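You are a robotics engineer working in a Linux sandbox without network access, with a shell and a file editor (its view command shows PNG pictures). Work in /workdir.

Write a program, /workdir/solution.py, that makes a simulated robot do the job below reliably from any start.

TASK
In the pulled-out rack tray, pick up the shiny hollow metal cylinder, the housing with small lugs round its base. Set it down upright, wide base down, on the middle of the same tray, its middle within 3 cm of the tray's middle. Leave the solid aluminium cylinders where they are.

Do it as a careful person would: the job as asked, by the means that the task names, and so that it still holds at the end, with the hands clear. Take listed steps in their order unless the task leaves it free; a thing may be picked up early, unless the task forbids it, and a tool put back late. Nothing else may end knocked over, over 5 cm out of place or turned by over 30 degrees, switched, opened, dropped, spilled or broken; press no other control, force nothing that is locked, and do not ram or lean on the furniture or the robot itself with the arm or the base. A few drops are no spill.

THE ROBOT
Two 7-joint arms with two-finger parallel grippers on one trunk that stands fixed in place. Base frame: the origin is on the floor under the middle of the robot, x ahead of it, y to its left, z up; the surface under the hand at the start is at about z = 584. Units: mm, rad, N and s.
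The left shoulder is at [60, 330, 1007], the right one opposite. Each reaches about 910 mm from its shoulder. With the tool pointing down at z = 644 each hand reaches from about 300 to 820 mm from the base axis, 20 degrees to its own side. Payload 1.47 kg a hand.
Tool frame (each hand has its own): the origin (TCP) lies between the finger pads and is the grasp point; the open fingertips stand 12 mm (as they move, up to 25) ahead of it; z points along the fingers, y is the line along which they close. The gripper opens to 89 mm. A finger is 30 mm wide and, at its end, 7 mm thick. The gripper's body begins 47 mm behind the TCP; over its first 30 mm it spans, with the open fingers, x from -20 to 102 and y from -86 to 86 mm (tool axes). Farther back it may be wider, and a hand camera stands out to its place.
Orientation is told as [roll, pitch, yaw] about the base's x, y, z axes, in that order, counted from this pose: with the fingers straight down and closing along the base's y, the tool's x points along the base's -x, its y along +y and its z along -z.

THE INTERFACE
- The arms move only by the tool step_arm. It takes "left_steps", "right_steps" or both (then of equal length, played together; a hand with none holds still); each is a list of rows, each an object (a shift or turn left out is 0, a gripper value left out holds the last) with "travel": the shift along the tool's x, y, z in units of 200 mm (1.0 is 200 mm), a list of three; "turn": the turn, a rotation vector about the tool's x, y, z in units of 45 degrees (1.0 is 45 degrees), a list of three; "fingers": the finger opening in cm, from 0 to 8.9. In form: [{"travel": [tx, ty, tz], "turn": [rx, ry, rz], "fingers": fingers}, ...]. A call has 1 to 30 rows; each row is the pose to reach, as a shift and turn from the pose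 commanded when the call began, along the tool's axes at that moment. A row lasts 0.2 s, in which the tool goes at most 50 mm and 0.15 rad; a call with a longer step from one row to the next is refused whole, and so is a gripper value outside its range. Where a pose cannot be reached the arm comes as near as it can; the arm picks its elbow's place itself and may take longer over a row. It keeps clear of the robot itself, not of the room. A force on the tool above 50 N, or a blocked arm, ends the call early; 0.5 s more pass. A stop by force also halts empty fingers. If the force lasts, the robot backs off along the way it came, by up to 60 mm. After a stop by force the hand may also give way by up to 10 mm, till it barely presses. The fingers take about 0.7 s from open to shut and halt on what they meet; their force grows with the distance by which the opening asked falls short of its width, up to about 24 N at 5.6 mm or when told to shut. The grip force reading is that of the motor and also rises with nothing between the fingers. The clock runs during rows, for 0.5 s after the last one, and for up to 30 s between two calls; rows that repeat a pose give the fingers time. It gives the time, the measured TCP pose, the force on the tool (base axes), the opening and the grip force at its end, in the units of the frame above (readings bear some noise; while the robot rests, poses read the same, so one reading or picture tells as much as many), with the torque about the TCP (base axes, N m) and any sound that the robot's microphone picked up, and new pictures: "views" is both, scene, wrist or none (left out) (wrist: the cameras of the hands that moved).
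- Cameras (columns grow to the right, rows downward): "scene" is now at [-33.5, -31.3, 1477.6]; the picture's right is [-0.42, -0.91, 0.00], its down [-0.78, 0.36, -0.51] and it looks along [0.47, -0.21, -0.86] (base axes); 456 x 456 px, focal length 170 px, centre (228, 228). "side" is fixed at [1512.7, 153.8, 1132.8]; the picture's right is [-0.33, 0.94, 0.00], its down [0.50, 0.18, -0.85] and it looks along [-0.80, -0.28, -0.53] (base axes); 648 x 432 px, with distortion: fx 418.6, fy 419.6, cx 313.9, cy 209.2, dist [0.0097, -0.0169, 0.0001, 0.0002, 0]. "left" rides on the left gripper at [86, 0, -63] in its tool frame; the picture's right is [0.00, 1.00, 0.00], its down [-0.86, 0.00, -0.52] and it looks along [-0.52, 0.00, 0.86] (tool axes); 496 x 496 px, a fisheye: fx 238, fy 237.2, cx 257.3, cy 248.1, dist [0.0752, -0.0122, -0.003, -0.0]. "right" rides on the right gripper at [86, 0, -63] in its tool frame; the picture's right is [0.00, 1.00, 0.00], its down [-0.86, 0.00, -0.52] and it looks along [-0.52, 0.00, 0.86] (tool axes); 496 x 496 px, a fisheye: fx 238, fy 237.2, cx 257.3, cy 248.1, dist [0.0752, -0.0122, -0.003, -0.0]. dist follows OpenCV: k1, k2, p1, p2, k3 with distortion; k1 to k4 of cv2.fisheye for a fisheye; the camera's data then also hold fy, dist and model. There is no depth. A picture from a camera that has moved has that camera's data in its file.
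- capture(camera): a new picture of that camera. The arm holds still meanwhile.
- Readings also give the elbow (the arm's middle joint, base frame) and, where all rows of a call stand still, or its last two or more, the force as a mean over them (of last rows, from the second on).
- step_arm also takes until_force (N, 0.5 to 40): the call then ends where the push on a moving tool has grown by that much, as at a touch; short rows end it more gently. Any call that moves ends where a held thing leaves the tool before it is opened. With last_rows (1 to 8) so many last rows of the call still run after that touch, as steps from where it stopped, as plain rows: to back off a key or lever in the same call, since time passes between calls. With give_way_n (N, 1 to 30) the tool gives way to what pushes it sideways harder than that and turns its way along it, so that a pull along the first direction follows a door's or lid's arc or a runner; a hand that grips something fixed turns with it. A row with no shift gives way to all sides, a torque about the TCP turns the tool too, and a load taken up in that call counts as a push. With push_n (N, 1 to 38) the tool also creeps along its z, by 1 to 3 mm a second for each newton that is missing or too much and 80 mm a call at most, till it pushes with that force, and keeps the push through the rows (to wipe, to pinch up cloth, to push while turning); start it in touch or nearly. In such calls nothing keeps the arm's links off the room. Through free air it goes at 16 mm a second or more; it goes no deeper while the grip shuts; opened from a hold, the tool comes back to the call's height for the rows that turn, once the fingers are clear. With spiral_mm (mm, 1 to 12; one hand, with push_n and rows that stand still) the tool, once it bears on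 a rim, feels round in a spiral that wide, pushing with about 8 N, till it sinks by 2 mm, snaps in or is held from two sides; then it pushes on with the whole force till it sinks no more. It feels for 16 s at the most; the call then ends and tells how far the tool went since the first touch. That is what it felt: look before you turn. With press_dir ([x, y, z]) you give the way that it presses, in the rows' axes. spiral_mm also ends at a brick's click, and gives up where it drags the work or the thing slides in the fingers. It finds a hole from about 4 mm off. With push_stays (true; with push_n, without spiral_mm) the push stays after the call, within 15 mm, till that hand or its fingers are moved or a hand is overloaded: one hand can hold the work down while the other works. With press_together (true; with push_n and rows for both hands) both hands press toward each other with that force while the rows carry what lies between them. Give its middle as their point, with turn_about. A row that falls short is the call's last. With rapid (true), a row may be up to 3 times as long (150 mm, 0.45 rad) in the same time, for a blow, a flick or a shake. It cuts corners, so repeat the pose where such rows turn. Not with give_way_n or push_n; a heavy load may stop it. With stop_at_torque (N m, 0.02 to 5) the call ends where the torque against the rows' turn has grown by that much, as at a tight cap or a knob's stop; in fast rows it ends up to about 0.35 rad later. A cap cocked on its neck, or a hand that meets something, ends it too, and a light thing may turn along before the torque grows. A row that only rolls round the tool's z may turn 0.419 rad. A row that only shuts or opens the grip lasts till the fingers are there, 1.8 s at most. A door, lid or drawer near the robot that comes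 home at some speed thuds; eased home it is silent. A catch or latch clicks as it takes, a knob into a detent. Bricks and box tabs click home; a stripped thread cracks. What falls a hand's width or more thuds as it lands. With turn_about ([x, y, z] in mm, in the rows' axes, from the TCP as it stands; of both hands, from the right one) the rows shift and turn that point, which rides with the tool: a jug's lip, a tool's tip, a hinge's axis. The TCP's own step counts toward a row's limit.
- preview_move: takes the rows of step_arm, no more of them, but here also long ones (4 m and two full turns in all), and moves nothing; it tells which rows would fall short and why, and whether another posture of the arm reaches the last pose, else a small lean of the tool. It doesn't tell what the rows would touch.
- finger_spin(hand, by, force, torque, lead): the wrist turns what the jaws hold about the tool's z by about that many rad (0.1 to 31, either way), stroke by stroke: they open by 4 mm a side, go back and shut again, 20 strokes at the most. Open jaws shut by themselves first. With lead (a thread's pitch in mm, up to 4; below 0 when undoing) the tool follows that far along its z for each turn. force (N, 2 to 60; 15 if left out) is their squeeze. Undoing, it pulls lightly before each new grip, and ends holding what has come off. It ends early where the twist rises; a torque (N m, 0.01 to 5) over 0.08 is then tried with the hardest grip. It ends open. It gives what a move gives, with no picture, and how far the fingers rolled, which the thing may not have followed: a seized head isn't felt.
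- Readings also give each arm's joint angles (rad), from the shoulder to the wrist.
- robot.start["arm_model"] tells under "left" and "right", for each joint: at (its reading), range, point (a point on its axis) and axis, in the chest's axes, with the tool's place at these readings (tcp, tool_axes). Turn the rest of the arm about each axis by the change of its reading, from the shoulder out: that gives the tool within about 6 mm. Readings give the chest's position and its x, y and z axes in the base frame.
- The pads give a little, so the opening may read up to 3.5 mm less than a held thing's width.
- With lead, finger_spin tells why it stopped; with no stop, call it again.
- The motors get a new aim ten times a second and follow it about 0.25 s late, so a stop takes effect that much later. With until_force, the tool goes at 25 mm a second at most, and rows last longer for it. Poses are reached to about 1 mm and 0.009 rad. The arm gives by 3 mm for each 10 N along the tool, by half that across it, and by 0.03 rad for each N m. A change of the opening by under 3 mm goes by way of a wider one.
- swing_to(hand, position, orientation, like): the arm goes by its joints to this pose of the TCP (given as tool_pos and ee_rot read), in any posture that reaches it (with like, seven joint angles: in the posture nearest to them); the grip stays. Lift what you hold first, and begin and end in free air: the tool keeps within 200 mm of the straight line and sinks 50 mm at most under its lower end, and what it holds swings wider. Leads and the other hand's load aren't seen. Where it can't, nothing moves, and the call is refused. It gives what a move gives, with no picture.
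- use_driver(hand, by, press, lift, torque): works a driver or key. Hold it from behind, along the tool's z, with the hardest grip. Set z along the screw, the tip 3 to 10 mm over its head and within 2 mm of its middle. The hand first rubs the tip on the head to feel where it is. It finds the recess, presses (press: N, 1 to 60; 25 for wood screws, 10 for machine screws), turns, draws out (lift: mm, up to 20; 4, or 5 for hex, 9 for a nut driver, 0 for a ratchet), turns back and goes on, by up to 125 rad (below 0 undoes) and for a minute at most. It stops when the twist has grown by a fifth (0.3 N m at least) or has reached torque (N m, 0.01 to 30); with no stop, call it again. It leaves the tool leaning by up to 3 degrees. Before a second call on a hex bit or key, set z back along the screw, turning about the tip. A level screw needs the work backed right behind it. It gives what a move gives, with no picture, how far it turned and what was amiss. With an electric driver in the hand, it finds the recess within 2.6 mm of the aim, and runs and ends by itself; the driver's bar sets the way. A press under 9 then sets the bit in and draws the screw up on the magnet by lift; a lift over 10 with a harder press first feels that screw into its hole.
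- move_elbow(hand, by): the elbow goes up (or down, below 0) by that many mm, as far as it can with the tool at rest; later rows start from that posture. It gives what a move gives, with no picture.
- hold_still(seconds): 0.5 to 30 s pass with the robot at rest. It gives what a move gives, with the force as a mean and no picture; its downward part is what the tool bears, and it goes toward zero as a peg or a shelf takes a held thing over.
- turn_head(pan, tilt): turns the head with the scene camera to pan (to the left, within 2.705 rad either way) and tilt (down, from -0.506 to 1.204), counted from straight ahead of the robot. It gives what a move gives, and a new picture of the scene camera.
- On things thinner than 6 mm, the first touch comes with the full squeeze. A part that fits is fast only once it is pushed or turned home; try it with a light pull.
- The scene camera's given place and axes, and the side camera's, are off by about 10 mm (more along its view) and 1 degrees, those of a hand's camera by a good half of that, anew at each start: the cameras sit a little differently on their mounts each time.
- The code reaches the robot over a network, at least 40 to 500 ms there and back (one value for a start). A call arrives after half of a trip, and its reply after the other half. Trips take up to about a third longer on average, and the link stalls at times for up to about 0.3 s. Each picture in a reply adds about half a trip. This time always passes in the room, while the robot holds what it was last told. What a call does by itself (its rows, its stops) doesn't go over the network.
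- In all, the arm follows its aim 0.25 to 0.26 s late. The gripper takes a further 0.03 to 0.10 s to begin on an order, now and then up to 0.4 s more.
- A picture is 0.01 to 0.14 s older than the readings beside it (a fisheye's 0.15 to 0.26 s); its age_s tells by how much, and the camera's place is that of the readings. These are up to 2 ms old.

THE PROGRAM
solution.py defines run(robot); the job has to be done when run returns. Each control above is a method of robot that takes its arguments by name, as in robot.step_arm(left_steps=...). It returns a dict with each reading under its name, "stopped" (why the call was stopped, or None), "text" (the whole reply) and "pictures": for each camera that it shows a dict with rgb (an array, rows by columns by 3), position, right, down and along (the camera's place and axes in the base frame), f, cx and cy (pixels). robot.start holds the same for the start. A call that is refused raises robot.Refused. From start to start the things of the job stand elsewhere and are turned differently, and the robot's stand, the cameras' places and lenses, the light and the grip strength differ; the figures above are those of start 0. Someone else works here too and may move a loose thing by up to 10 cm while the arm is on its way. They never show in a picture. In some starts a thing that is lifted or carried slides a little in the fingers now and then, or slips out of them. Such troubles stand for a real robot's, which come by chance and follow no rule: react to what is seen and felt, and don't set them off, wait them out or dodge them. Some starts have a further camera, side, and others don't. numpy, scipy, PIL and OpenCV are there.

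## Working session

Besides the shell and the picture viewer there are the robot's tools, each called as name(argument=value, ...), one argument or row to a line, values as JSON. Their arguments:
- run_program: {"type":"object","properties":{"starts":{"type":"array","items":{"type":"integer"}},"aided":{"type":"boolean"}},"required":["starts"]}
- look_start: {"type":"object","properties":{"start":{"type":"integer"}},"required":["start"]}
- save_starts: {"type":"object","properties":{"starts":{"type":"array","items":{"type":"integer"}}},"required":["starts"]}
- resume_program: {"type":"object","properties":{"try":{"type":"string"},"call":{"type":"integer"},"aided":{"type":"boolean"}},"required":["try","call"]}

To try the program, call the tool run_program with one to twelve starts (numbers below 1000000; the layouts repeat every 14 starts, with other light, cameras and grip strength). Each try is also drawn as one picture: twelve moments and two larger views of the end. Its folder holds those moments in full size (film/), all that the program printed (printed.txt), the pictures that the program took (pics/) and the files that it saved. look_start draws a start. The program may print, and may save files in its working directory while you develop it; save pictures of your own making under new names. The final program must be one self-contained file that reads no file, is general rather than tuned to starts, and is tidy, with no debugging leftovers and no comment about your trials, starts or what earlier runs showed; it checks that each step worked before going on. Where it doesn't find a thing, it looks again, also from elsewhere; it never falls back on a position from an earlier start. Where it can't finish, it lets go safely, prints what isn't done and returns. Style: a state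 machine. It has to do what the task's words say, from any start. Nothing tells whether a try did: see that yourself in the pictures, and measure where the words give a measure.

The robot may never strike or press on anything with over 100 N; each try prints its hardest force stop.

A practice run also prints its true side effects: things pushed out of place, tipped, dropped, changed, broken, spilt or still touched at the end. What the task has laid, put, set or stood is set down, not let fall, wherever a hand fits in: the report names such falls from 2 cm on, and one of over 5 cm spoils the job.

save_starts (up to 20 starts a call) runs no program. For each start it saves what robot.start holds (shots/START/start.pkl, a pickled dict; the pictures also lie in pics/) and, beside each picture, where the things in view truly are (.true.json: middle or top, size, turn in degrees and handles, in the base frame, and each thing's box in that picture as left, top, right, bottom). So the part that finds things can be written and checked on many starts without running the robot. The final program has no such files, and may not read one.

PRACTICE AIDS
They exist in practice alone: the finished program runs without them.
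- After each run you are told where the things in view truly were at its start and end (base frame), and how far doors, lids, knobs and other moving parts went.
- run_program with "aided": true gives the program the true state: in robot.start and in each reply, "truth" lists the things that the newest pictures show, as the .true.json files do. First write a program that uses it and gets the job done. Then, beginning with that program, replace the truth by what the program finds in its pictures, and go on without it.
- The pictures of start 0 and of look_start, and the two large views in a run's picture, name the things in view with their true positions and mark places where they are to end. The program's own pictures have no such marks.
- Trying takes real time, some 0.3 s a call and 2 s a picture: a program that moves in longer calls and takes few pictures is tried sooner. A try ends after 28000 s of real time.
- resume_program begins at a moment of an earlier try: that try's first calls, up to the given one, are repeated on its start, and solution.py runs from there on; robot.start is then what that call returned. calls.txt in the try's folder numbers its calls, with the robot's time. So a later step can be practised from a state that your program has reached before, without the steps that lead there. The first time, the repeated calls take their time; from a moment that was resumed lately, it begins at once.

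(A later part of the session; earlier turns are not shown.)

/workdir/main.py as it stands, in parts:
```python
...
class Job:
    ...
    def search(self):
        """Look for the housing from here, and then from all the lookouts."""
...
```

run_program(
  starts=[28,29,30,31,32,33,34],
)

```text
start 28: the program ran to its end; ended at 85 s after 40 calls; force stops 0; side effects: none; picture: runs/018_start28/film.png
truly, at the start (base frame, mm): machined housing middle [312.0, -247.0, 612.0], turned 148.0 degrees; upper middle rack tray top [700.0, -298.0, 584.0], turned -180.0 degrees; 120 x 57 mm aluminium disc middle [646.0, -104.0, 612.0], turned -175.0 degrees; 89 x 160 mm aluminium billet middle [504.0, -640.0, 841.0], turned -160.0 degrees; plywood offcut middle [409.0, -668.0, 977.0], turned -180.0 degrees; upper middle rack drawer middle [700.0, -306.0, 576.0], slid to 527.0 (shut 0.0, open 527.0)
truly, at the end (base frame, mm): machined housing middle [698.0, -294.0, 612.0], turned -67.0 degrees; upper middle rack tray top [700.0, -298.0, 584.0], turned -180.0 degrees; upper middle rack drawer middle [700.0, -306.0, 576.0], slid to 527.0 (shut 0.0, open 527.0); 120 x 57 mm aluminium disc middle [646.0, -104.0, 612.0], turned -175.0 degrees; 114 x 57 mm aluminium disc middle [1006.0, -363.0, 612.0], turned -70.0 degrees; 89 x 160 mm aluminium billet middle [504.0, -640.0, 841.0], turned -160.0 degrees; 90 x 90 mm aluminium billet middle [981.0, -101.0, 629.0], turned -140.0 degrees; upper middle drawer runner middle [700.0, -604.0, 563.0], slid to 263.5 (shut 0.0, open 266.0); plywood offcut middle [409.0, -668.0, 977.0], turned -180.0 degrees
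truly, parts that move: upper middle rack drawer slides from 0 (shut) to 527 (open) mm: 527 at the start, 527 to 527 on the way, 527 at the end; upper middle drawer runner slides from 0 (shut) to 266 (open) mm: 263.5 at the start, 263.5 to 263.5 on the way, 263.5 at the end
Trying again, because the housing is not seen where it was.
Done: the housing stands upright, 1 mm from the tray's middle.

start 29: the program ran to its end; ended at 80 s after 36 calls; force stops 0; side effects: none; picture: runs/018_start29/film.png
truly, at the start (base frame, mm): machined housing middle [457.0, -229.0, 612.0], turned 24.0 degrees; upper middle rack tray top [700.0, -348.0, 584.0], turned 180.0 degrees; 120 x 57 mm aluminium disc middle [639.0, -154.0, 612.0], turned -175.0 degrees; plywood offcut middle [409.0, -718.0, 977.0], turned 180.0 degrees; 89 x 160 mm aluminium billet middle [504.0, -690.0, 841.0], turned -160.0 degrees
truly, at the end (base frame, mm): machined housing middle [698.0, -345.0, 612.0], turned 165.0 degrees; upper middle rack tray top [700.0, -348.0, 584.0], turned 180.0 degrees; upper middle rack drawer middle [700.0, -356.0, 576.0], slid to 526.9 (shut 0.0, open 527.0); 120 x 57 mm aluminium disc middle [639.0, -154.0, 612.0], turned -175.0 degrees; 114 x 57 mm aluminium disc middle [999.0, -414.0, 612.0], turned -70.0 degrees; 89 x 160 mm aluminium billet middle [504.0, -690.0, 841.0], turned -160.0 degrees; 90 x 90 mm aluminium billet middle [981.0, -152.0, 629.0], turned -140.0 degrees; upper middle drawer runner middle [700.0, -654.0, 563.0], slid to 263.4 (shut 0.0, open 266.0); plywood offcut middle [409.0, -718.0, 977.0], turned 180.0 degrees
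truly, parts that move: upper middle rack drawer slides from 0 (shut) to 527 (open) mm: 527 at the start, 526.9 to 527 on the way, 526.9 at the end; upper middle drawer runner slides from 0 (shut) to 266 (open) mm: 263.5 at the start, 263.4 to 263.5 on the way, 263.4 at the end
Done: the housing stands upright, 0 mm from the tray's middle.

start 30: the program ran to its end; ended at 83 s after 37 calls; force stops 0; side effects: none; picture: runs/018_start30/film.png
truly, at the start (base frame, mm): machined housing middle [491.0, -287.0, 612.0], turned -64.0 degrees; upper middle rack tray top [750.0, -298.0, 584.0], turned 180.0 degrees; 89 x 160 mm aluminium billet middle [554.0, -640.0, 841.0], turned -160.0 degrees; plywood offcut middle [459.0, -668.0, 977.0], turned 180.0 degrees; 120 x 57 mm aluminium disc middle [829.0, -104.0, 612.0], turned -175.0 degrees; upper middle rack drawer middle [750.0, -306.0, 576.0], slid to 527.0 (shut 0.0, open 527.0)
truly, at the end (base frame, mm): machined housing middle [745.0, -294.0, 612.0], turned 88.0 degrees; upper middle rack tray top [750.0, -298.0, 584.0], turned 180.0 degrees; upper middle rack drawer middle [750.0, -306.0, 576.0], slid to 527.0 (shut 0.0, open 527.0); 120 x 57 mm aluminium disc middle [829.0, -104.0, 612.0], turned -175.0 degrees; 89 x 160 mm aluminium billet middle [554.0, -640.0, 841.0], turned -160.0 degrees; 90 x 90 mm aluminium billet middle [1031.0, -101.0, 629.0], turned -140.0 degrees; upper middle drawer runner middle [750.0, -604.0, 563.0], slid to 263.5 (shut 0.0, open 266.0); plywood offcut middle [459.0, -668.0, 977.0], turned 180.0 degrees
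truly, parts that move: upper middle rack drawer slides from 0 (shut) to 527 (open) mm: 527 at the start, 527 to 527 on the way, 527 at the end; upper middle drawer runner slides from 0 (shut) to 266 (open) mm: 263.5 at the start, 263.5 to 263.5 on the way, 263.5 at the end
Done: the housing stands upright, 2 mm from the tray's middle.

start 31: the program ran to its end; ended at 86 s after 33 calls; force stops 0; side effects: none; picture: runs/018_start31/film.png
truly, at the start (base frame, mm): machined housing middle [340.0, -204.0, 612.0], turned -111.0 degrees; upper middle rack tray top [700.0, -298.0, 584.0], turned 180.0 degrees; plywood offcut middle [409.0, -668.0, 977.0], turned 180.0 degrees; 89 x 160 mm aluminium billet middle [504.0, -640.0, 841.0], turned -160.0 degrees; 120 x 57 mm aluminium disc middle [734.0, -104.0, 612.0], turned -175.0 degrees; upper middle rack drawer middle [700.0, -306.0, 576.0], slid to 527.0 (shut 0.0, open 527.0)
truly, at the end (base frame, mm): machined housing middle [699.0, -296.0, 612.0], turned 17.0 degrees; upper middle rack tray top [700.0, -298.0, 584.0], turned 180.0 degrees; upper middle rack drawer middle [700.0, -306.0, 576.0], slid to 527.0 (shut 0.0, open 527.0); 120 x 57 mm aluminium disc middle [734.0, -104.0, 612.0], turned -175.0 degrees; 89 x 160 mm aluminium billet middle [504.0, -640.0, 841.0], turned -160.0 degrees; 90 x 90 mm aluminium billet middle [981.0, -101.0, 629.0], turned -140.0 degrees; upper middle drawer runner middle [700.0, -604.0, 563.0], slid to 263.5 (shut 0.0, open 266.0); plywood offcut middle [409.0, -668.0, 977.0], turned 180.0 degrees
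truly, parts that move: upper middle rack drawer slides from 0 (shut) to 527 (open) mm: 527 at the start, 527 to 527 on the way, 527 at the end; upper middle drawer runner slides from 0 (shut) to 266 (open) mm: 263.5 at the start, 263.5 to 263.5 on the way, 263.5 at the end
Done: the housing stands upright, 1 mm from the tray's middle.

start 32: the program ran to its end; ended at 81 s after 33 calls; force stops 0; side effects: none; picture: runs/018_start32/film.png
truly, at the start (base frame, mm): machined housing middle [346.0, -270.0, 612.0], turned -142.0 degrees; upper middle rack tray top [750.0, -298.0, 584.0], turned 180.0 degrees; plywood offcut middle [459.0, -668.0, 977.0], turned 180.0 degrees; 89 x 160 mm aluminium billet middle [554.0, -640.0, 841.0], turned -160.0 degrees
truly, at the end (base frame, mm): machined housing middle [747.0, -295.0, 612.0], turned 4.0 degrees; upper middle rack tray top [750.0, -298.0, 584.0], turned 180.0 degrees; upper middle rack drawer middle [750.0, -306.0, 576.0], slid to 527.0 (shut 0.0, open 527.0); 120 x 57 mm aluminium disc middle [795.0, -104.0, 612.0], turned -175.0 degrees; 89 x 160 mm aluminium billet middle [554.0, -640.0, 841.0], turned -160.0 degrees; 90 x 90 mm aluminium billet middle [1031.0, -101.0, 629.0], turned -140.0 degrees; upper middle drawer runner middle [750.0, -604.0, 563.0], slid to 263.5 (shut 0.0, open 266.0); plywood offcut middle [459.0, -668.0, 977.0], turned 180.0 degrees
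truly, parts that move: upper middle rack drawer slides from 0 (shut) to 527 (open) mm: 527 at the start, 527 to 527 on the way, 527 at the end; upper middle drawer runner slides from 0 (shut) to 266 (open) mm: 263.5 at the start, 263.5 to 263.5 on the way, 263.5 at the end
Done: the housing stands upright, 0 mm from the tray's middle.

start 33: the program ran to its end; ended at 78 s after 33 calls; force stops 0; side effects: none; picture: runs/018_start33/film.png
truly, at the start (base frame, mm): machined housing middle [333.0, -270.0, 612.0], turned 99.0 degrees; upper middle rack tray top [750.0, -298.0, 584.0], turned 180.0 degrees; 120 x 57 mm aluminium disc middle [750.0, -148.0, 612.0], turned -175.0 degrees; plywood offcut middle [459.0, -668.0, 977.0], turned 180.0 degrees; 89 x 160 mm aluminium billet middle [554.0, -640.0, 841.0], turned -160.0 degrees; upper middle rack drawer middle [750.0, -306.0, 576.0], slid to 527.0 (shut 0.0, open 527.0)
truly, at the end (base frame, mm): machined housing middle [747.0, -295.0, 612.0], turned -118.0 degrees; upper middle rack tray top [750.0, -298.0, 584.0], turned 180.0 degrees; upper middle rack drawer middle [750.0, -306.0, 576.0], slid to 527.0 (shut 0.0, open 527.0); 120 x 57 mm aluminium disc middle [750.0, -148.0, 612.0], turned -175.0 degrees; 89 x 160 mm aluminium billet middle [554.0, -640.0, 841.0], turned -160.0 degrees; 90 x 90 mm aluminium billet middle [1031.0, -101.0, 629.0], turned -140.0 degrees; upper middle drawer runner middle [750.0, -604.0, 563.0], slid to 263.5 (shut 0.0, open 266.0); plywood offcut middle [459.0, -668.0, 977.0], turned 180.0 degrees; 114 x 57 mm aluminium disc middle [1110.0, -407.0, 612.0], turned -70.0 degrees
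truly, parts that move: upper middle rack drawer slides from 0 (shut) to 527 (open) mm: 527 at the start, 527 to 527 on the way, 527 at the end; upper middle drawer runner slides from 0 (shut) to 266 (open) mm: 263.5 at the start, 263.5 to 263.5 on the way, 263.5 at the end
Done: the housing stands upright, 1 mm from the tray's middle.

start 34: the program ran to its end; ended at 138 s after 64 calls; force stops 0; side effects: none; picture: runs/018_start34/film.png
truly, at the start (base frame, mm): machined housing middle [365.0, -263.0, 612.0], turned -36.0 degrees; upper middle rack tray top [700.0, -298.0, 584.0], turned -180.0 degrees; 89 x 160 mm aluminium billet middle [504.0, -640.0, 841.0], turned -160.0 degrees; 120 x 57 mm aluminium disc middle [553.0, -104.0, 612.0], turned -175.0 degrees; plywood offcut middle [409.0, -668.0, 977.0], turned -180.0 degrees; upper middle rack drawer middle [700.0, -306.0, 576.0], slid to 527.0 (shut 0.0, open 527.0)
truly, at the end (base frame, mm): machined housing middle [699.0, -294.0, 612.0], turned 101.0 degrees; upper middle rack tray top [700.0, -298.0, 584.0], turned -180.0 degrees; upper middle rack drawer middle [700.0, -306.0, 576.0], slid to 527.0 (shut 0.0, open 527.0); 114 x 57 mm aluminium disc middle [913.0, -363.0, 612.0], turned -70.0 degrees; 120 x 57 mm aluminium disc middle [553.0, -104.0, 612.0], turned -175.0 degrees; 89 x 160 mm aluminium billet middle [504.0, -640.0, 841.0], turned -160.0 degrees; 90 x 90 mm aluminium billet middle [981.0, -101.0, 629.0], turned -140.0 degrees; upper middle drawer runner middle [700.0, -604.0, 563.0], slid to 263.5 (shut 0.0, open 266.0); plywood offcut middle [409.0, -668.0, 977.0], turned -180.0 degrees
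truly, parts that move: upper middle rack drawer slides from 0 (shut) to 527 (open) mm: 527 at the start, 527 to 527 on the way, 527 at the end; upper middle drawer runner slides from 0 (shut) to 266 (open) mm: 263.5 at the start, 263.5 to 263.5 on the way, 263.5 at the end
Trying again, because the housing slipped out as it was lifted.
Trying again, because the housing slipped out before it stood.
Done: the housing stands upright, 3 mm from the tray's middle.
```

```bash
cd /workdir && grep -n -A22 "^AIM" runs/018_start28/trace.txt | head -40 | cut -c1-220; echo; grep -A60 "^GRIP" runs/018_start34/trace.txt | cut -c1-120,200-330 | head -70
```

```text
17:AIM housing [ 311.4 -246. ] middle [ 696.8 -294.5] z 584.2
18-   30.8 10  [ 311.1 -245.6  736.3   43.4   14.8] F [0.9, -0.3, -0.2] open 88.7 0.0 q [-1.11, -0.86, 1.7, 2.68, 1.01, 1.0, 2.05] elb [7, -104, 1191] 
19-   score 0.62 0.61 [ 312.2 -245. ] 0 camz 829
20-   33.3 7  [ 312.8 -244.8  678.2   43.4   14.3] F [0.1, 0.0, -0.5] open 88.7 0.1 q [-1.32, -0.91, 1.99, 2.63, 1.21, 0.87, 1.96] elb [47, -84, 1170] 
21-   score 0.32 0.42 [ 399.4 -271.4] 0 camz 771
22-RECOVER housing None middle [ 696.8 -294.5] z 584.2
23-   36.9 7  [ 311.7 -244.8  733.8   43.4   14.1] F [0.1, 0.3, 0.0] open 88.7 0.1 q [-1.12, -0.85, 1.71, 2.68, 1.02, 0.97, 2.04] elb [6, -105, 1196] 
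24-   38.2 3  [ 311.7 -244.8  733.8   43.4   14.1] F [0.5, 0.1, -0.2] open 88.7 0.0 q [-1.12, -0.85, 1.71, 2.68, 1.02, 0.97, 2.04] elb [6, -105, 1196] 
25-SEARCH housing None middle [ 696.8 -294.5] z 584.2
26-   score 0.5 0.41 [ 400.  -271.4] 0 camz 826
27:AIM housing [ 400.  -271.4] middle [ 696.8 -294.5] z 584.2
28-   40.6 7  [ 401.6 -270.8  734.4   35.     0.7] F [0.1, 0.1, -0.2] open 88.7 0.1 q [-1.46, -0.8, 1.78, 2.58, 1.22, 0.84, 1.86] elb [90, -108, 1203] 
29-   score 0.66 0.54 [ 400.9 -271.8] 0 camz 809
30-   43.0 7  [ 400.5 -272.5  679.4   34.5    0.7] F [0.5, 0.1, 0.4] open 88.7 0.0 q [-1.63, -0.88, 2.03, 2.53, 1.43, 0.77, 1.75] elb [125, -92, 1176] 
31-   score 0.65 0.43 [ 400.4 -271.4] 0 camz 754
32-GRIP housing [ 400.4 -271.4] middle [ 696.8 -294.5] z 584.2
33-   45.1 3  [ 400.4 -272.5  679.4   34.5    0.7] F [-0.4, -0.2, 0.1] open 29.8 0.1 q [-1.63, -0.88, 2.03, 2.53, 1.43, 0.77, 1.75] elb [125, -92, 1176] 
34-   49.5 19 until_force [ 399.6 -271.5  637.1   34.5    0.8] F [0.4, -0.2, -0.8] open 29.8 0.1 q [-1.83, -1.01, 2.16, 2.42, 1.55, 0.78, 1.62] elb [171, -89, 1136] 
35-   51.2 3  [ 400.  -272.   637.5   34.4    0.7] F [0.7, -2.3, 1.1] open 12.9 20.6 q [-1.83, -1.01, 2.16, 2.42, 1.56, 0.78, 1.62] elb [171, -89, 1136] 
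36-LIFT housing [ 400.4 -271.4] middle [ 696.8 -294.5] z 584.2
37-   53.5 8  [ 400.7 -271.2  674.4   34.5    0.8] F [0.0, -0.2, -4.6] open 12.9 21.0 q [-1.74, -0.93, 2.04, 2.47, 1.43, 0.8, 1.68] elb [146, -95, 1163] 
38-CARRY housing [ 400.4 -271.4] middle [ 696.8 -294.5] z 584.2
39-   58.7 8 until_force [ 499.5 -279.7  677.5   34.     0.9] F [-0.1, 0.3, -3.8] open 12.9 21.2 q [-1.99, -1.06, 2.05, 2.14, 1.31, 0.93, 1.78] elb [213, -102, 1127] 
40-   64.6 15 until_force [ 598.1 -286.4  673.5  117.6    0.6] F [1.1, 1.1, -4.1] open 12.9 21.3 q [-2.25, -1.13, 2.2, 1.72, 1.12, 0.93, 0.56] elb [268, -140, 1105] 
41-   69.0 14 until_force [ 697.3 -294.   675.5  178.3    1.2] F [-0.3, 0.0, -4.6] open 12.9 20.9 q [-2.48, -1.19, 2.33, 1.37, 0.95, 0.97, -0.33] elb [309, -186, 1083] 
42-SET_DOWN housing [ 400.4 -271.4] middle [ 696.8 -294.5] z 584.2
43-   74.4 21 until_force [ 697.8 -294.   637.9  178.3    1. ] F [0.6, -0.5, -2.3] open 12.9 21.0 q [-2.52, -1.26, 2.38, 1.32, 0.95, 0.92, -0.33] elb [316, -188, 1062] stopped in row 21 (right hand): the force on the too
44-   76.3 6 push_n,press_dir [ 698.  -293.9  637.5  178.3    0.8] F [0.6, 0.4, 1.6] open 12.9 21.4 q [-2.52, -1.26, 2.38, 1.31, 0.95, 0.92, -0.32] elb [319, -192, 1058] 
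45-   78.2 3  [ 697.4 -293.9  637.5  178.3    0.8] F [-0.3, -0.5, 0.0] open 29.7 0.1 q [-2.52, -1.26, 2.38, 1.32, 0.95, 0.92, -0.33] elb [319, -192, 1058] 
46-   80.8 10  [ 697.  -294.1  731.9  178.3    0.8] F [1.0, 0.4, 0.0] open 29.7 0.2 q [-2.45, -1.09, 2.27, 1.39, 0.89, 1.05, -0.31] elb [302, -188, 1112] 
47-   82.7 3  [ 698.  -263.1  731.7  178.3    0.8] F [0.6, 0.1, -0.3] open 89.1 0.0 q [-2.45, -1.09, 2.27, 1.39, 0.89, 1.05, -0.31] elb [302, -188, 1112] 
48-CHECK housing [ 400.4 -271.4] middle [ 696.8 -294.5] z 584.2
49-   84.8 7  [ 698.2 -294.4  823.8  178.3    0.8] F [-0.5, 0.0, 0.4] open 89.1 0.0 q [-2.46, -0.95, 2.19, 1.39, 0.79, 1.19, -0.32] elb [285, -203, 1153] 

GRIP housing [ 288.7 -267.8] middle [ 697.6 -295.9] z 585.1
   44.7 3  [ 288.1 -266.5  678.9   40.4   17.1] F [-0.6, 0.1, -0.2] open 29.5 0.1 q [-1.32, -0.87, 1.99, 2.69, 1.18, 0.8
   49.4 20 until_force [ 288.7 -268.9  639.2   40.4   17.1] F [-0.2, -0.7, 0.2] open 29.5 0.1 q [-1.56, -0.99, 2.16, 2.5
   51.1 3  [ 288.7 -269.   639.1   40.4   17.1] F [0.9, -1.5, 0.2] open 13.1 22.0 q [-1.56, -0.99, 2.16, 2.59, 1.31, 0.8
LIFT housing [ 288.7 -267.8] middle [ 697.6 -295.9] z 585.1
   53.7 8  [ 288.4 -267.8  675.2   40.3   17.1] F [-0.2, 0.1, -0.8] open 0.2 17.7 q [-1.44, -0.92, 2.01, 2.65, 1.18, 0.8the tool; the commanded pose is now the measured one
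RECOVER housing [ 288.7 -267.8] middle [ 697.6 -295.9] z 585.1
   57.1 7  [ 287.6 -267.6  735.3   40.3   17.1] F [0.2, -0.1, -0.2] open 0.2 17.4 q [-1.22, -0.86, 1.7, 2.71, 0.98, 0.98
   59.0 3  [ 307.7 -291.2  735.4   40.3   17.1] F [-0.1, -0.1, 0.1] open 88.3 0.0 q [-1.22, -0.86, 1.7, 2.71, 0.98, 0.98
SEARCH housing [ 288.7 -267.8] middle [ 697.6 -295.9] z 585.1
   score 0.64 0.59 [ 290.3 -269.8] 0 camz 831
AIM housing [ 290.3 -269.8] middle [ 697.6 -295.9] z 585.1
   61.1 4  [ 289.4 -269.5  734.5   39.8   17. ] F [0.0, -0.8, 0.1] open 88.3 0.0 q [-1.1, -0.86, 1.68, 2.74, 1.0, 1.0, 2
   score 0.56 0.57 [ 290.8 -270. ] 0 camz 830
   63.7 7  [ 290.7 -271.5  681.4   39.4   16.9] F [-0.2, 0.6, 0.0] open 88.3 0.1 q [-1.32, -0.88, 1.97, 2.69, 1.18, 0.88
   score 0.62 0.44 [ 290.  -269.9] 0 camz 777
GRIP housing [ 290.  -269.9] middle [ 697.6 -295.9] z 585.1
   65.9 3  [ 290.7 -271.5  681.4   39.4   16.9] F [-0.2, 1.0, 0.9] open 30.6 0.0 q [-1.32, -0.88, 1.97, 2.69, 1.18, 0.88
   70.4 19 until_force [ 291.9 -267.8  637.4   39.4   16.9] F [-0.6, -0.6, -0.4] open 30.6 0.0 q [-1.56, -1.0, 2.16, 2.5
   72.0 3  [ 292.1 -268.2  637.9   39.2   16.7] F [0.4, -1.1, 1.2] open 13.2 21.9 q [-1.56, -1.0, 2.15, 2.58, 1.33, 0.83
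LIFT housing [ 290.  -269.9] middle [ 697.6 -295.9] z 585.1
   74.3 8  [ 292.5 -268.7  675.2   39.4   16.9] F [-0.3, 0.2, -5.1] open 13.2 22.0 q [-1.45, -0.94, 2.0, 2.64, 1.2, 0.88
CARRY housing [ 290.  -269.9] middle [ 697.6 -295.9] z 585.1
   80.0 9 until_force [ 399.5 -276.9  675.3   33.9   16.9] F [-0.3, -0.3, -5.0] open 13.2 21.9 q [-1.78, -1.07, 2.01, 2.
   85.3 9 until_force [ 499.5 -279.7  676.9   33.    16.6] F [-0.3, 0.5, -4.4] open 13.2 22.2 q [-2.04, -1.19, 2.03, 1.9
   91.1 16 until_force [ 599.9 -289.2  676.   117.9   16.9] F [0.2, -0.4, -4.7] open 13.2 22.5 q [-2.13, -1.12, 2.24, 1.
   95.5 14 until_force [ 697.  -294.4  677.8  178.6   16.7] F [0.4, 0.6, -4.2] open 13.2 22.0 q [-2.53, -0.97, 2.62, 1.6
SET_DOWN housing [ 290.  -269.9] middle [ 697.6 -295.9] z 585.1
   97.8 21 until_force [ 698.6 -293.8  662.   178.4   16.9] F [0.8, -0.8, 0.1] open 0.0 15.7 q [-2.56, -1.01, 2.65, 1.66eld thing left the tool; the commanded pose is now the measured one
RECOVER housing [ 290.  -269.9] middle [ 697.6 -295.9] z 585.1
   101.4 8  [ 697.8 -294.3  736.2  178.5   16.8] F [-0.1, 0.5, 0.8] open 0.0 16.2 q [-2.45, -0.86, 2.51, 1.74, 0.86, 0.5
   103.4 3  [ 698.6 -263.3  736.1  178.5   16.8] F [-0.3, -0.2, 1.7] open 88.8 0.1 q [-2.45, -0.86, 2.51, 1.74, 0.86, 0.
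SEARCH housing [ 290.  -269.9] middle [ 697.6 -295.9] z 585.1
   score 0.7 0.57 [ 698.6 -293.4] 0 camz 831
AIM housing [ 698.6 -293.4] middle [ 697.6 -295.9] z 585.1
   105.8 6  [ 699.3 -292.6  736.   178.2    0.2] F [0.1, 0.1, 1.0] open 88.8 0.0 q [-2.6, -1.0, 2.45, 1.4, 0.69, 0.99, -
   score 0.75 0.52 [ 699.  -293.5] 0 camz 810
   108.4 7  [ 699.6 -293.   678.7  178.2   -0.2] F [0.5, -0.7, 0.3] open 88.8 0.2 q [-2.65, -1.1, 2.52, 1.36, 0.72, 0.91
   score 0.74 0.35 [ 699.1 -293.2] 0 camz 752
GRIP housing [ 699.1 -293.2] middle [ 697.6 -295.9] z 585.1
   110.8 3  [ 699.7 -293.   678.9  178.2   -0.2] F [-0.1, 0.0, 0.4] open 30.0 0.2 q [-2.65, -1.1, 2.52, 1.36, 0.72, 0.91
   115.4 19 until_force [ 696.8 -294.9  637.4  178.2   -0.2] F [0.0, 0.1, -0.3] open 30.0 0.1 q [-2.69, -1.2, 2.5, 1.34,
   117.2 3  [ 697.  -294.6  637.6  178.1   -0.2] F [-1.5, 2.1, 3.6] open 11.7 21.5 q [-2.69, -1.2, 2.5, 1.34, 0.81, 0.87
LIFT housing [ 699.1 -293.2] middle [ 697.6 -295.9] z 585.1
   119.5 8  [ 697.1 -294.6  674.9  178.2   -0.2] F [0.4, 0.2, -4.6] open 11.7 22.3 q [-2.66, -1.12, 2.46, 1.38, 0.79, 0.
CARRY housing [ 699.1 -293.2] middle [ 697.6 -295.9] z 585.1
   121.2 4 until_force [ 698.3 -294.2  676.8  178.2   -0.2] F [0.7, -0.2, -5.8] open 11.7 22.4 q [-2.66, -1.12, 2.46, 1.
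SET_DOWN housing [ 699.1 -293.2] middle [ 697.6 -295.9] z 585.1
   126.7 21 until_force [ 699.1 -293.7  637.8  178.2   -0.1] F [0.6, -0.1, -2.5] open 11.7 21.9 q [-2.68, -1.21, 2.49, 1he force on the tool changed by as much as was asked; the commanded pose now 
   128.6 6 push_n,press_dir [ 699.5 -293.9  637.8  178.3   -0.2] F [-1.4, 0.8, 1.7] open 11.7 22.0 q [-2.68, -1.21, 2.49
   130.6 3  [ 699.2 -293.8  637.8  178.1   -0.2] F [-0.5, 0.0, 0.0] open 29.5 0.0 q [-2.68, -1.21, 2.49, 1.32, 0.83, 0.8
   133.3 10  [ 698.4 -294.   735.   178.1   -0.2] F [-1.3, -0.4, 0.9] open 29.5 0.0 q [-2.61, -1.03, 2.38, 1.4, 0.77, 1.
   135.3 3  [ 697.4 -324.9  734.8  178.2   -0.2] F [0.1, 0.3, 0.1] open 88.9 0.0 q [-2.61, -1.03, 2.38, 1.4, 0.77, 1.02,
CHECK housing [ 699.1 -293.2] middle [ 697.6 -295.9] z 585.1
   137.4 7  [ 700.3 -297.2  823.9  178.1   -0.1] F [-0.3, -0.3, 0.2] open 88.9 0.1 q [-2.54, -0.91, 2.31, 1.36, 0.68, 1.
   score 0.7 0.62 [ 699.8 -293.7] 0 camz 897
```

run_program(
  starts=[35,36,37,38,39,40,41],
)

```text
start 35: the program ran to its end; ended at 76 s after 33 calls; force stops 0; side effects: none; picture: runs/019_start35/film.png
truly, at the start (base frame, mm): machined housing middle [371.0, -329.0, 612.0], turned 10.0 degrees; upper middle rack tray top [750.0, -298.0, 584.0], turned -180.0 degrees; plywood offcut middle [459.0, -668.0, 977.0], turned -180.0 degrees; 120 x 57 mm aluminium disc middle [650.0, -104.0, 612.0], turned -175.0 degrees; 89 x 160 mm aluminium billet middle [554.0, -640.0, 841.0], turned -160.0 degrees
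truly, at the end (base frame, mm): machined housing middle [746.0, -295.0, 612.0], turned 165.0 degrees; upper middle rack tray top [750.0, -298.0, 584.0], turned -180.0 degrees; upper middle rack drawer middle [750.0, -306.0, 576.0], slid to 527.0 (shut 0.0, open 527.0); 120 x 57 mm aluminium disc middle [650.0, -104.0, 612.0], turned -175.0 degrees; 114 x 57 mm aluminium disc middle [1010.0, -363.0, 612.0], turned -70.0 degrees; 89 x 160 mm aluminium billet middle [554.0, -640.0, 841.0], turned -160.0 degrees; 90 x 90 mm aluminium billet middle [1031.0, -101.0, 629.0], turned -140.0 degrees; upper middle drawer runner middle [750.0, -603.0, 563.0], slid to 263.5 (shut 0.0, open 266.0); plywood offcut middle [459.0, -668.0, 977.0], turned -180.0 degrees
truly, parts that move: upper middle rack drawer slides from 0 (shut) to 527 (open) mm: 527 at the start, 527 to 527 on the way, 527 at the end; upper middle drawer runner slides from 0 (shut) to 266 (open) mm: 263.5 at the start, 263.5 to 263.5 on the way, 263.5 at the end
Done: the housing stands upright, 1 mm from the tray's middle.

start 36: the program ran to its end; ended at 98 s after 50 calls; force stops 0; side effects: none; picture: runs/019_start36/film.png
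truly, at the start (base frame, mm): machined housing middle [523.0, -250.0, 612.0], turned -136.0 degrees; upper middle rack tray top [800.0, -298.0, 584.0], turned -180.0 degrees; plywood offcut middle [509.0, -668.0, 977.0], turned -180.0 degrees; 120 x 57 mm aluminium disc middle [765.0, -104.0, 612.0], turned -175.0 degrees; 89 x 160 mm aluminium billet middle [604.0, -640.0, 841.0], turned -160.0 degrees
truly, at the end (base frame, mm): machined housing middle [798.0, -292.0, 612.0], turned 4.0 degrees; upper middle rack tray top [800.0, -298.0, 584.0], turned -180.0 degrees; upper middle rack drawer middle [800.0, -306.0, 576.0], slid to 527.0 (shut 0.0, open 527.0); 120 x 57 mm aluminium disc middle [765.0, -104.0, 612.0], turned -175.0 degrees; 89 x 160 mm aluminium billet middle [604.0, -640.0, 841.0], turned -160.0 degrees; 90 x 90 mm aluminium billet middle [1081.0, -101.0, 629.0], turned -140.0 degrees; 114 x 57 mm aluminium disc middle [1125.0, -363.0, 612.0], turned -70.0 degrees; upper middle drawer runner middle [800.0, -604.0, 563.0], slid to 263.5 (shut 0.0, open 266.0); plywood offcut middle [509.0, -668.0, 977.0], turned -180.0 degrees
truly, parts that move: upper middle rack drawer slides from 0 (shut) to 527 (open) mm: 527 at the start, 527 to 527 on the way, 527 at the end; upper middle drawer runner slides from 0 (shut) to 266 (open) mm: 263.5 at the start, 263.5 to 263.5 on the way, 263.5 at the end
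Trying again, because the housing slipped out as it was carried.
Done: the housing stands upright, 3 mm from the tray's middle.

start 37: the program ran to its end; ended at 80 s after 33 calls; force stops 0; side effects: none; picture: runs/019_start37/film.png
truly, at the start (base frame, mm): machined housing middle [540.0, -140.0, 612.0], turned -84.0 degrees; upper middle rack tray top [700.0, -298.0, 584.0], turned 180.0 degrees; 89 x 160 mm aluminium billet middle [504.0, -640.0, 841.0], turned -160.0 degrees; plywood offcut middle [409.0, -668.0, 977.0], turned 180.0 degrees; 120 x 57 mm aluminium disc middle [700.0, -151.0, 612.0], turned -175.0 degrees
truly, at the end (base frame, mm): machined housing middle [698.0, -291.0, 612.0], turned -18.0 degrees; upper middle rack tray top [700.0, -298.0, 584.0], turned 180.0 degrees; upper middle rack drawer middle [700.0, -306.0, 576.0], slid to 527.0 (shut 0.0, open 527.0); 120 x 57 mm aluminium disc middle [700.0, -151.0, 612.0], turned -175.0 degrees; 89 x 160 mm aluminium billet middle [504.0, -640.0, 841.0], turned -160.0 degrees; 90 x 90 mm aluminium billet middle [981.0, -101.0, 629.0], turned -140.0 degrees; upper middle drawer runner middle [700.0, -604.0, 563.0], slid to 263.5 (shut 0.0, open 266.0); 114 x 57 mm aluminium disc middle [1060.0, -410.0, 612.0], turned -70.0 degrees; plywood offcut middle [409.0, -668.0, 977.0], turned 180.0 degrees
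truly, parts that move: upper middle rack drawer slides from 0 (shut) to 527 (open) mm: 527 at the start, 527 to 527 on the way, 527 at the end; upper middle drawer runner slides from 0 (shut) to 266 (open) mm: 263.5 at the start, 263.5 to 263.5 on the way, 263.5 at the end
Done: the housing stands upright, 3 mm from the tray's middle.

start 38: the program ran to its end; ended at 77 s after 32 calls; force stops 0; side effects: none; picture: runs/019_start38/film.png
truly, at the start (base frame, mm): machined housing middle [482.0, -81.0, 612.0], turned -23.0 degrees; upper middle rack tray top [700.0, -248.0, 584.0], turned 180.0 degrees; 120 x 57 mm aluminium disc middle [806.0, -54.0, 612.0], turned -175.0 degrees; 89 x 160 mm aluminium billet middle [504.0, -590.0, 841.0], turned -160.0 degrees; plywood offcut middle [409.0, -618.0, 977.0], turned 180.0 degrees; upper middle rack drawer middle [700.0, -256.0, 576.0], slid to 527.0 (shut 0.0, open 527.0); 90 x 90 mm aluminium billet middle [981.0, -51.0, 629.0], turned -140.0 degrees
truly, at the end (base frame, mm): machined housing middle [695.0, -246.0, 612.0], turned 62.0 degrees; upper middle rack tray top [700.0, -248.0, 584.0], turned 180.0 degrees; upper middle rack drawer middle [700.0, -256.0, 576.0], slid to 527.0 (shut 0.0, open 527.0); 120 x 57 mm aluminium disc middle [806.0, -54.0, 612.0], turned -175.0 degrees; 89 x 160 mm aluminium billet middle [504.0, -590.0, 841.0], turned -160.0 degrees; 90 x 90 mm aluminium billet middle [981.0, -51.0, 629.0], turned -140.0 degrees; upper middle drawer runner middle [700.0, -554.0, 563.0], slid to 263.5 (shut 0.0, open 266.0); plywood offcut middle [409.0, -618.0, 977.0], turned 180.0 degrees
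truly, parts that move: upper middle rack drawer slides from 0 (shut) to 527 (open) mm: 527 at the start, 527 to 527 on the way, 527 at the end; upper middle drawer runner slides from 0 (shut) to 266 (open) mm: 263.5 at the start, 263.5 to 263.5 on the way, 263.5 at the end
Done: the housing stands upright, 1 mm from the tray's middle.

start 39: the program ran to its end; ended at 169 s after 89 calls; force stops 0; side effects: none; picture: runs/019_start39/film.png
truly, at the start (base frame, mm): machined housing middle [424.0, -112.0, 612.0], turned -79.0 degrees; upper middle rack tray top [800.0, -248.0, 584.0], turned 180.0 degrees; 120 x 57 mm aluminium disc middle [658.0, -54.0, 612.0], turned -175.0 degrees; plywood offcut middle [509.0, -618.0, 977.0], turned 180.0 degrees; 89 x 160 mm aluminium billet middle [604.0, -590.0, 841.0], turned -160.0 degrees
truly, at the end (base frame, mm): machined housing middle [796.0, -245.0, 612.0], turned 52.0 degrees; upper middle rack tray top [800.0, -248.0, 584.0], turned 180.0 degrees; upper middle rack drawer middle [800.0, -256.0, 576.0], slid to 527.0 (shut 0.0, open 527.0); 114 x 57 mm aluminium disc middle [1018.0, -313.0, 612.0], turned -70.0 degrees; 120 x 57 mm aluminium disc middle [658.0, -54.0, 612.0], turned -175.0 degrees; 89 x 160 mm aluminium billet middle [604.0, -590.0, 841.0], turned -160.0 degrees; 90 x 90 mm aluminium billet middle [1081.0, -51.0, 629.0], turned -140.0 degrees; upper middle drawer runner middle [800.0, -554.0, 563.0], slid to 263.5 (shut 0.0, open 266.0); plywood offcut middle [509.0, -618.0, 977.0], turned 180.0 degrees
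truly, parts that move: upper middle rack drawer slides from 0 (shut) to 527 (open) mm: 527 at the start, 527 to 527 on the way, 527 at the end; upper middle drawer runner slides from 0 (shut) to 266 (open) mm: 263.5 at the start, 263.5 to 263.5 on the way, 263.5 at the end
Trying again, because the housing slipped out as it was lifted.
Trying again, because the housing slipped out as it was carried.
Trying again, because the housing slipped out as it was lifted.
Done: the housing stands upright, 2 mm from the tray's middle.

start 40: the program ran to its end; ended at 84 s after 37 calls; force stops 0; side effects: none; picture: runs/019_start40/film.png
truly, at the start (base frame, mm): machined housing middle [473.0, -118.0, 612.0], turned -129.0 degrees; upper middle rack tray top [750.0, -298.0, 584.0], turned -180.0 degrees; 89 x 160 mm aluminium billet middle [554.0, -640.0, 841.0], turned -160.0 degrees; 120 x 57 mm aluminium disc middle [750.0, -135.0, 612.0], turned -175.0 degrees; upper middle rack drawer middle [750.0, -306.0, 576.0], slid to 527.0 (shut 0.0, open 527.0)
truly, at the end (base frame, mm): machined housing middle [746.0, -295.0, 612.0], turned 1.0 degrees; upper middle rack tray top [750.0, -298.0, 584.0], turned -180.0 degrees; upper middle rack drawer middle [750.0, -306.0, 576.0], slid to 527.0 (shut 0.0, open 527.0); 120 x 57 mm aluminium disc middle [750.0, -135.0, 612.0], turned -175.0 degrees; 89 x 160 mm aluminium billet middle [554.0, -640.0, 841.0], turned -160.0 degrees; 90 x 90 mm aluminium billet middle [1031.0, -101.0, 629.0], turned -140.0 degrees; upper middle drawer runner middle [750.0, -604.0, 563.0], slid to 263.5 (shut 0.0, open 266.0); plywood offcut middle [459.0, -668.0, 977.0], turned -180.0 degrees; 114 x 57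 mm aluminium disc middle [1110.0, -394.0, 612.0], turned -70.0 degrees
truly, parts that move: upper middle rack drawer slides from 0 (shut) to 527 (open) mm: 527 at the start, 527 to 527 on the way, 527 at the end; upper middle drawer runner slides from 0 (shut) to 266 (open) mm: 263.5 at the start, 263.5 to 263.5 on the way, 263.5 at the end
Done: the housing stands upright, 1 mm from the tray's middle.

start 41: the program ran to its end; ended at 71 s after 32 calls; force stops 0; side effects: none; picture: runs/019_start41/film.png
truly, at the start (base frame, mm): machined housing middle [414.0, -141.0, 612.0], turned -64.0 degrees; upper middle rack tray top [700.0, -248.0, 584.0], turned 180.0 degrees; 120 x 57 mm aluminium disc middle [629.0, -54.0, 612.0], turned -175.0 degrees; 89 x 160 mm aluminium billet middle [504.0, -590.0, 841.0], turned -160.0 degrees; plywood offcut middle [409.0, -618.0, 977.0], turned 180.0 degrees; upper middle rack drawer middle [700.0, -256.0, 576.0], slid to 527.0 (shut 0.0, open 527.0)
truly, at the end (base frame, mm): machined housing middle [698.0, -247.0, 612.0], turned 62.0 degrees; upper middle rack tray top [700.0, -248.0, 584.0], turned 180.0 degrees; upper middle rack drawer middle [700.0, -256.0, 576.0], slid to 527.0 (shut 0.0, open 527.0); 120 x 57 mm aluminium disc middle [629.0, -54.0, 612.0], turned -175.0 degrees; 114 x 57 mm aluminium disc middle [989.0, -313.0, 612.0], turned -70.0 degrees; 89 x 160 mm aluminium billet middle [504.0, -590.0, 841.0], turned -160.0 degrees; 90 x 90 mm aluminium billet middle [981.0, -51.0, 629.0], turned -140.0 degrees; upper middle drawer runner middle [700.0, -554.0, 563.0], slid to 263.5 (shut 0.0, open 266.0); plywood offcut middle [409.0, -618.0, 977.0], turned 180.0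 degrees
truly, parts that move: upper middle rack drawer slides from 0 (shut) to 527 (open) mm: 527 at the start, 527 to 527 on the way, 527 at the end; upper middle drawer runner slides from 0 (shut) to 266 (open) mm: 263.5 at the start, 263.5 to 263.5 on the way, 263.5 at the end
Done: the housing stands upright, 0 mm from the tray's middle.
```

```bash
cd /workdir && python3 - <<'E'
import ast,re,collections
s=open('main.py').read(); t=ast.parse(s)
names=set()
for n in ast.walk(t):
    if isinstance(n,(ast.FunctionDef,ast.ClassDef)): names.add(n.name)
    if isinstance(n,ast.Name) and isinstance(n.ctx,ast.Store): names.add(n.id)
    if isinstance(n,ast.Attribute) and isinstance(n.ctx,ast.Store): names.add(n.attr)
    if isinstance(n,ast.arg): names.add(n.arg)
    if isinstance(n,ast.alias): names.add(n.asname or n.name)
print('used once:',[n for n in names if len(re.findall(r'\b'+n+r'\b',s))<2])
print('longest line',max(map(len,s.splitlines())),'lines',len(s.splitlines()))
print([l for l in s.splitlines() if re.search(r'open\(|pickle|truth|trial|debug|\bstarts\b|\bruns\b',l)])
E
cp main.py dev/main_v3.py; cp main.py solution.py; cmp main.py solution.py
```

```text
used once: ['check', 'give_up', 'lift', 'set_down', 'carry', 'recover', 'park', 'survey', 'tuck']
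longest line 105 lines 704
[]
```

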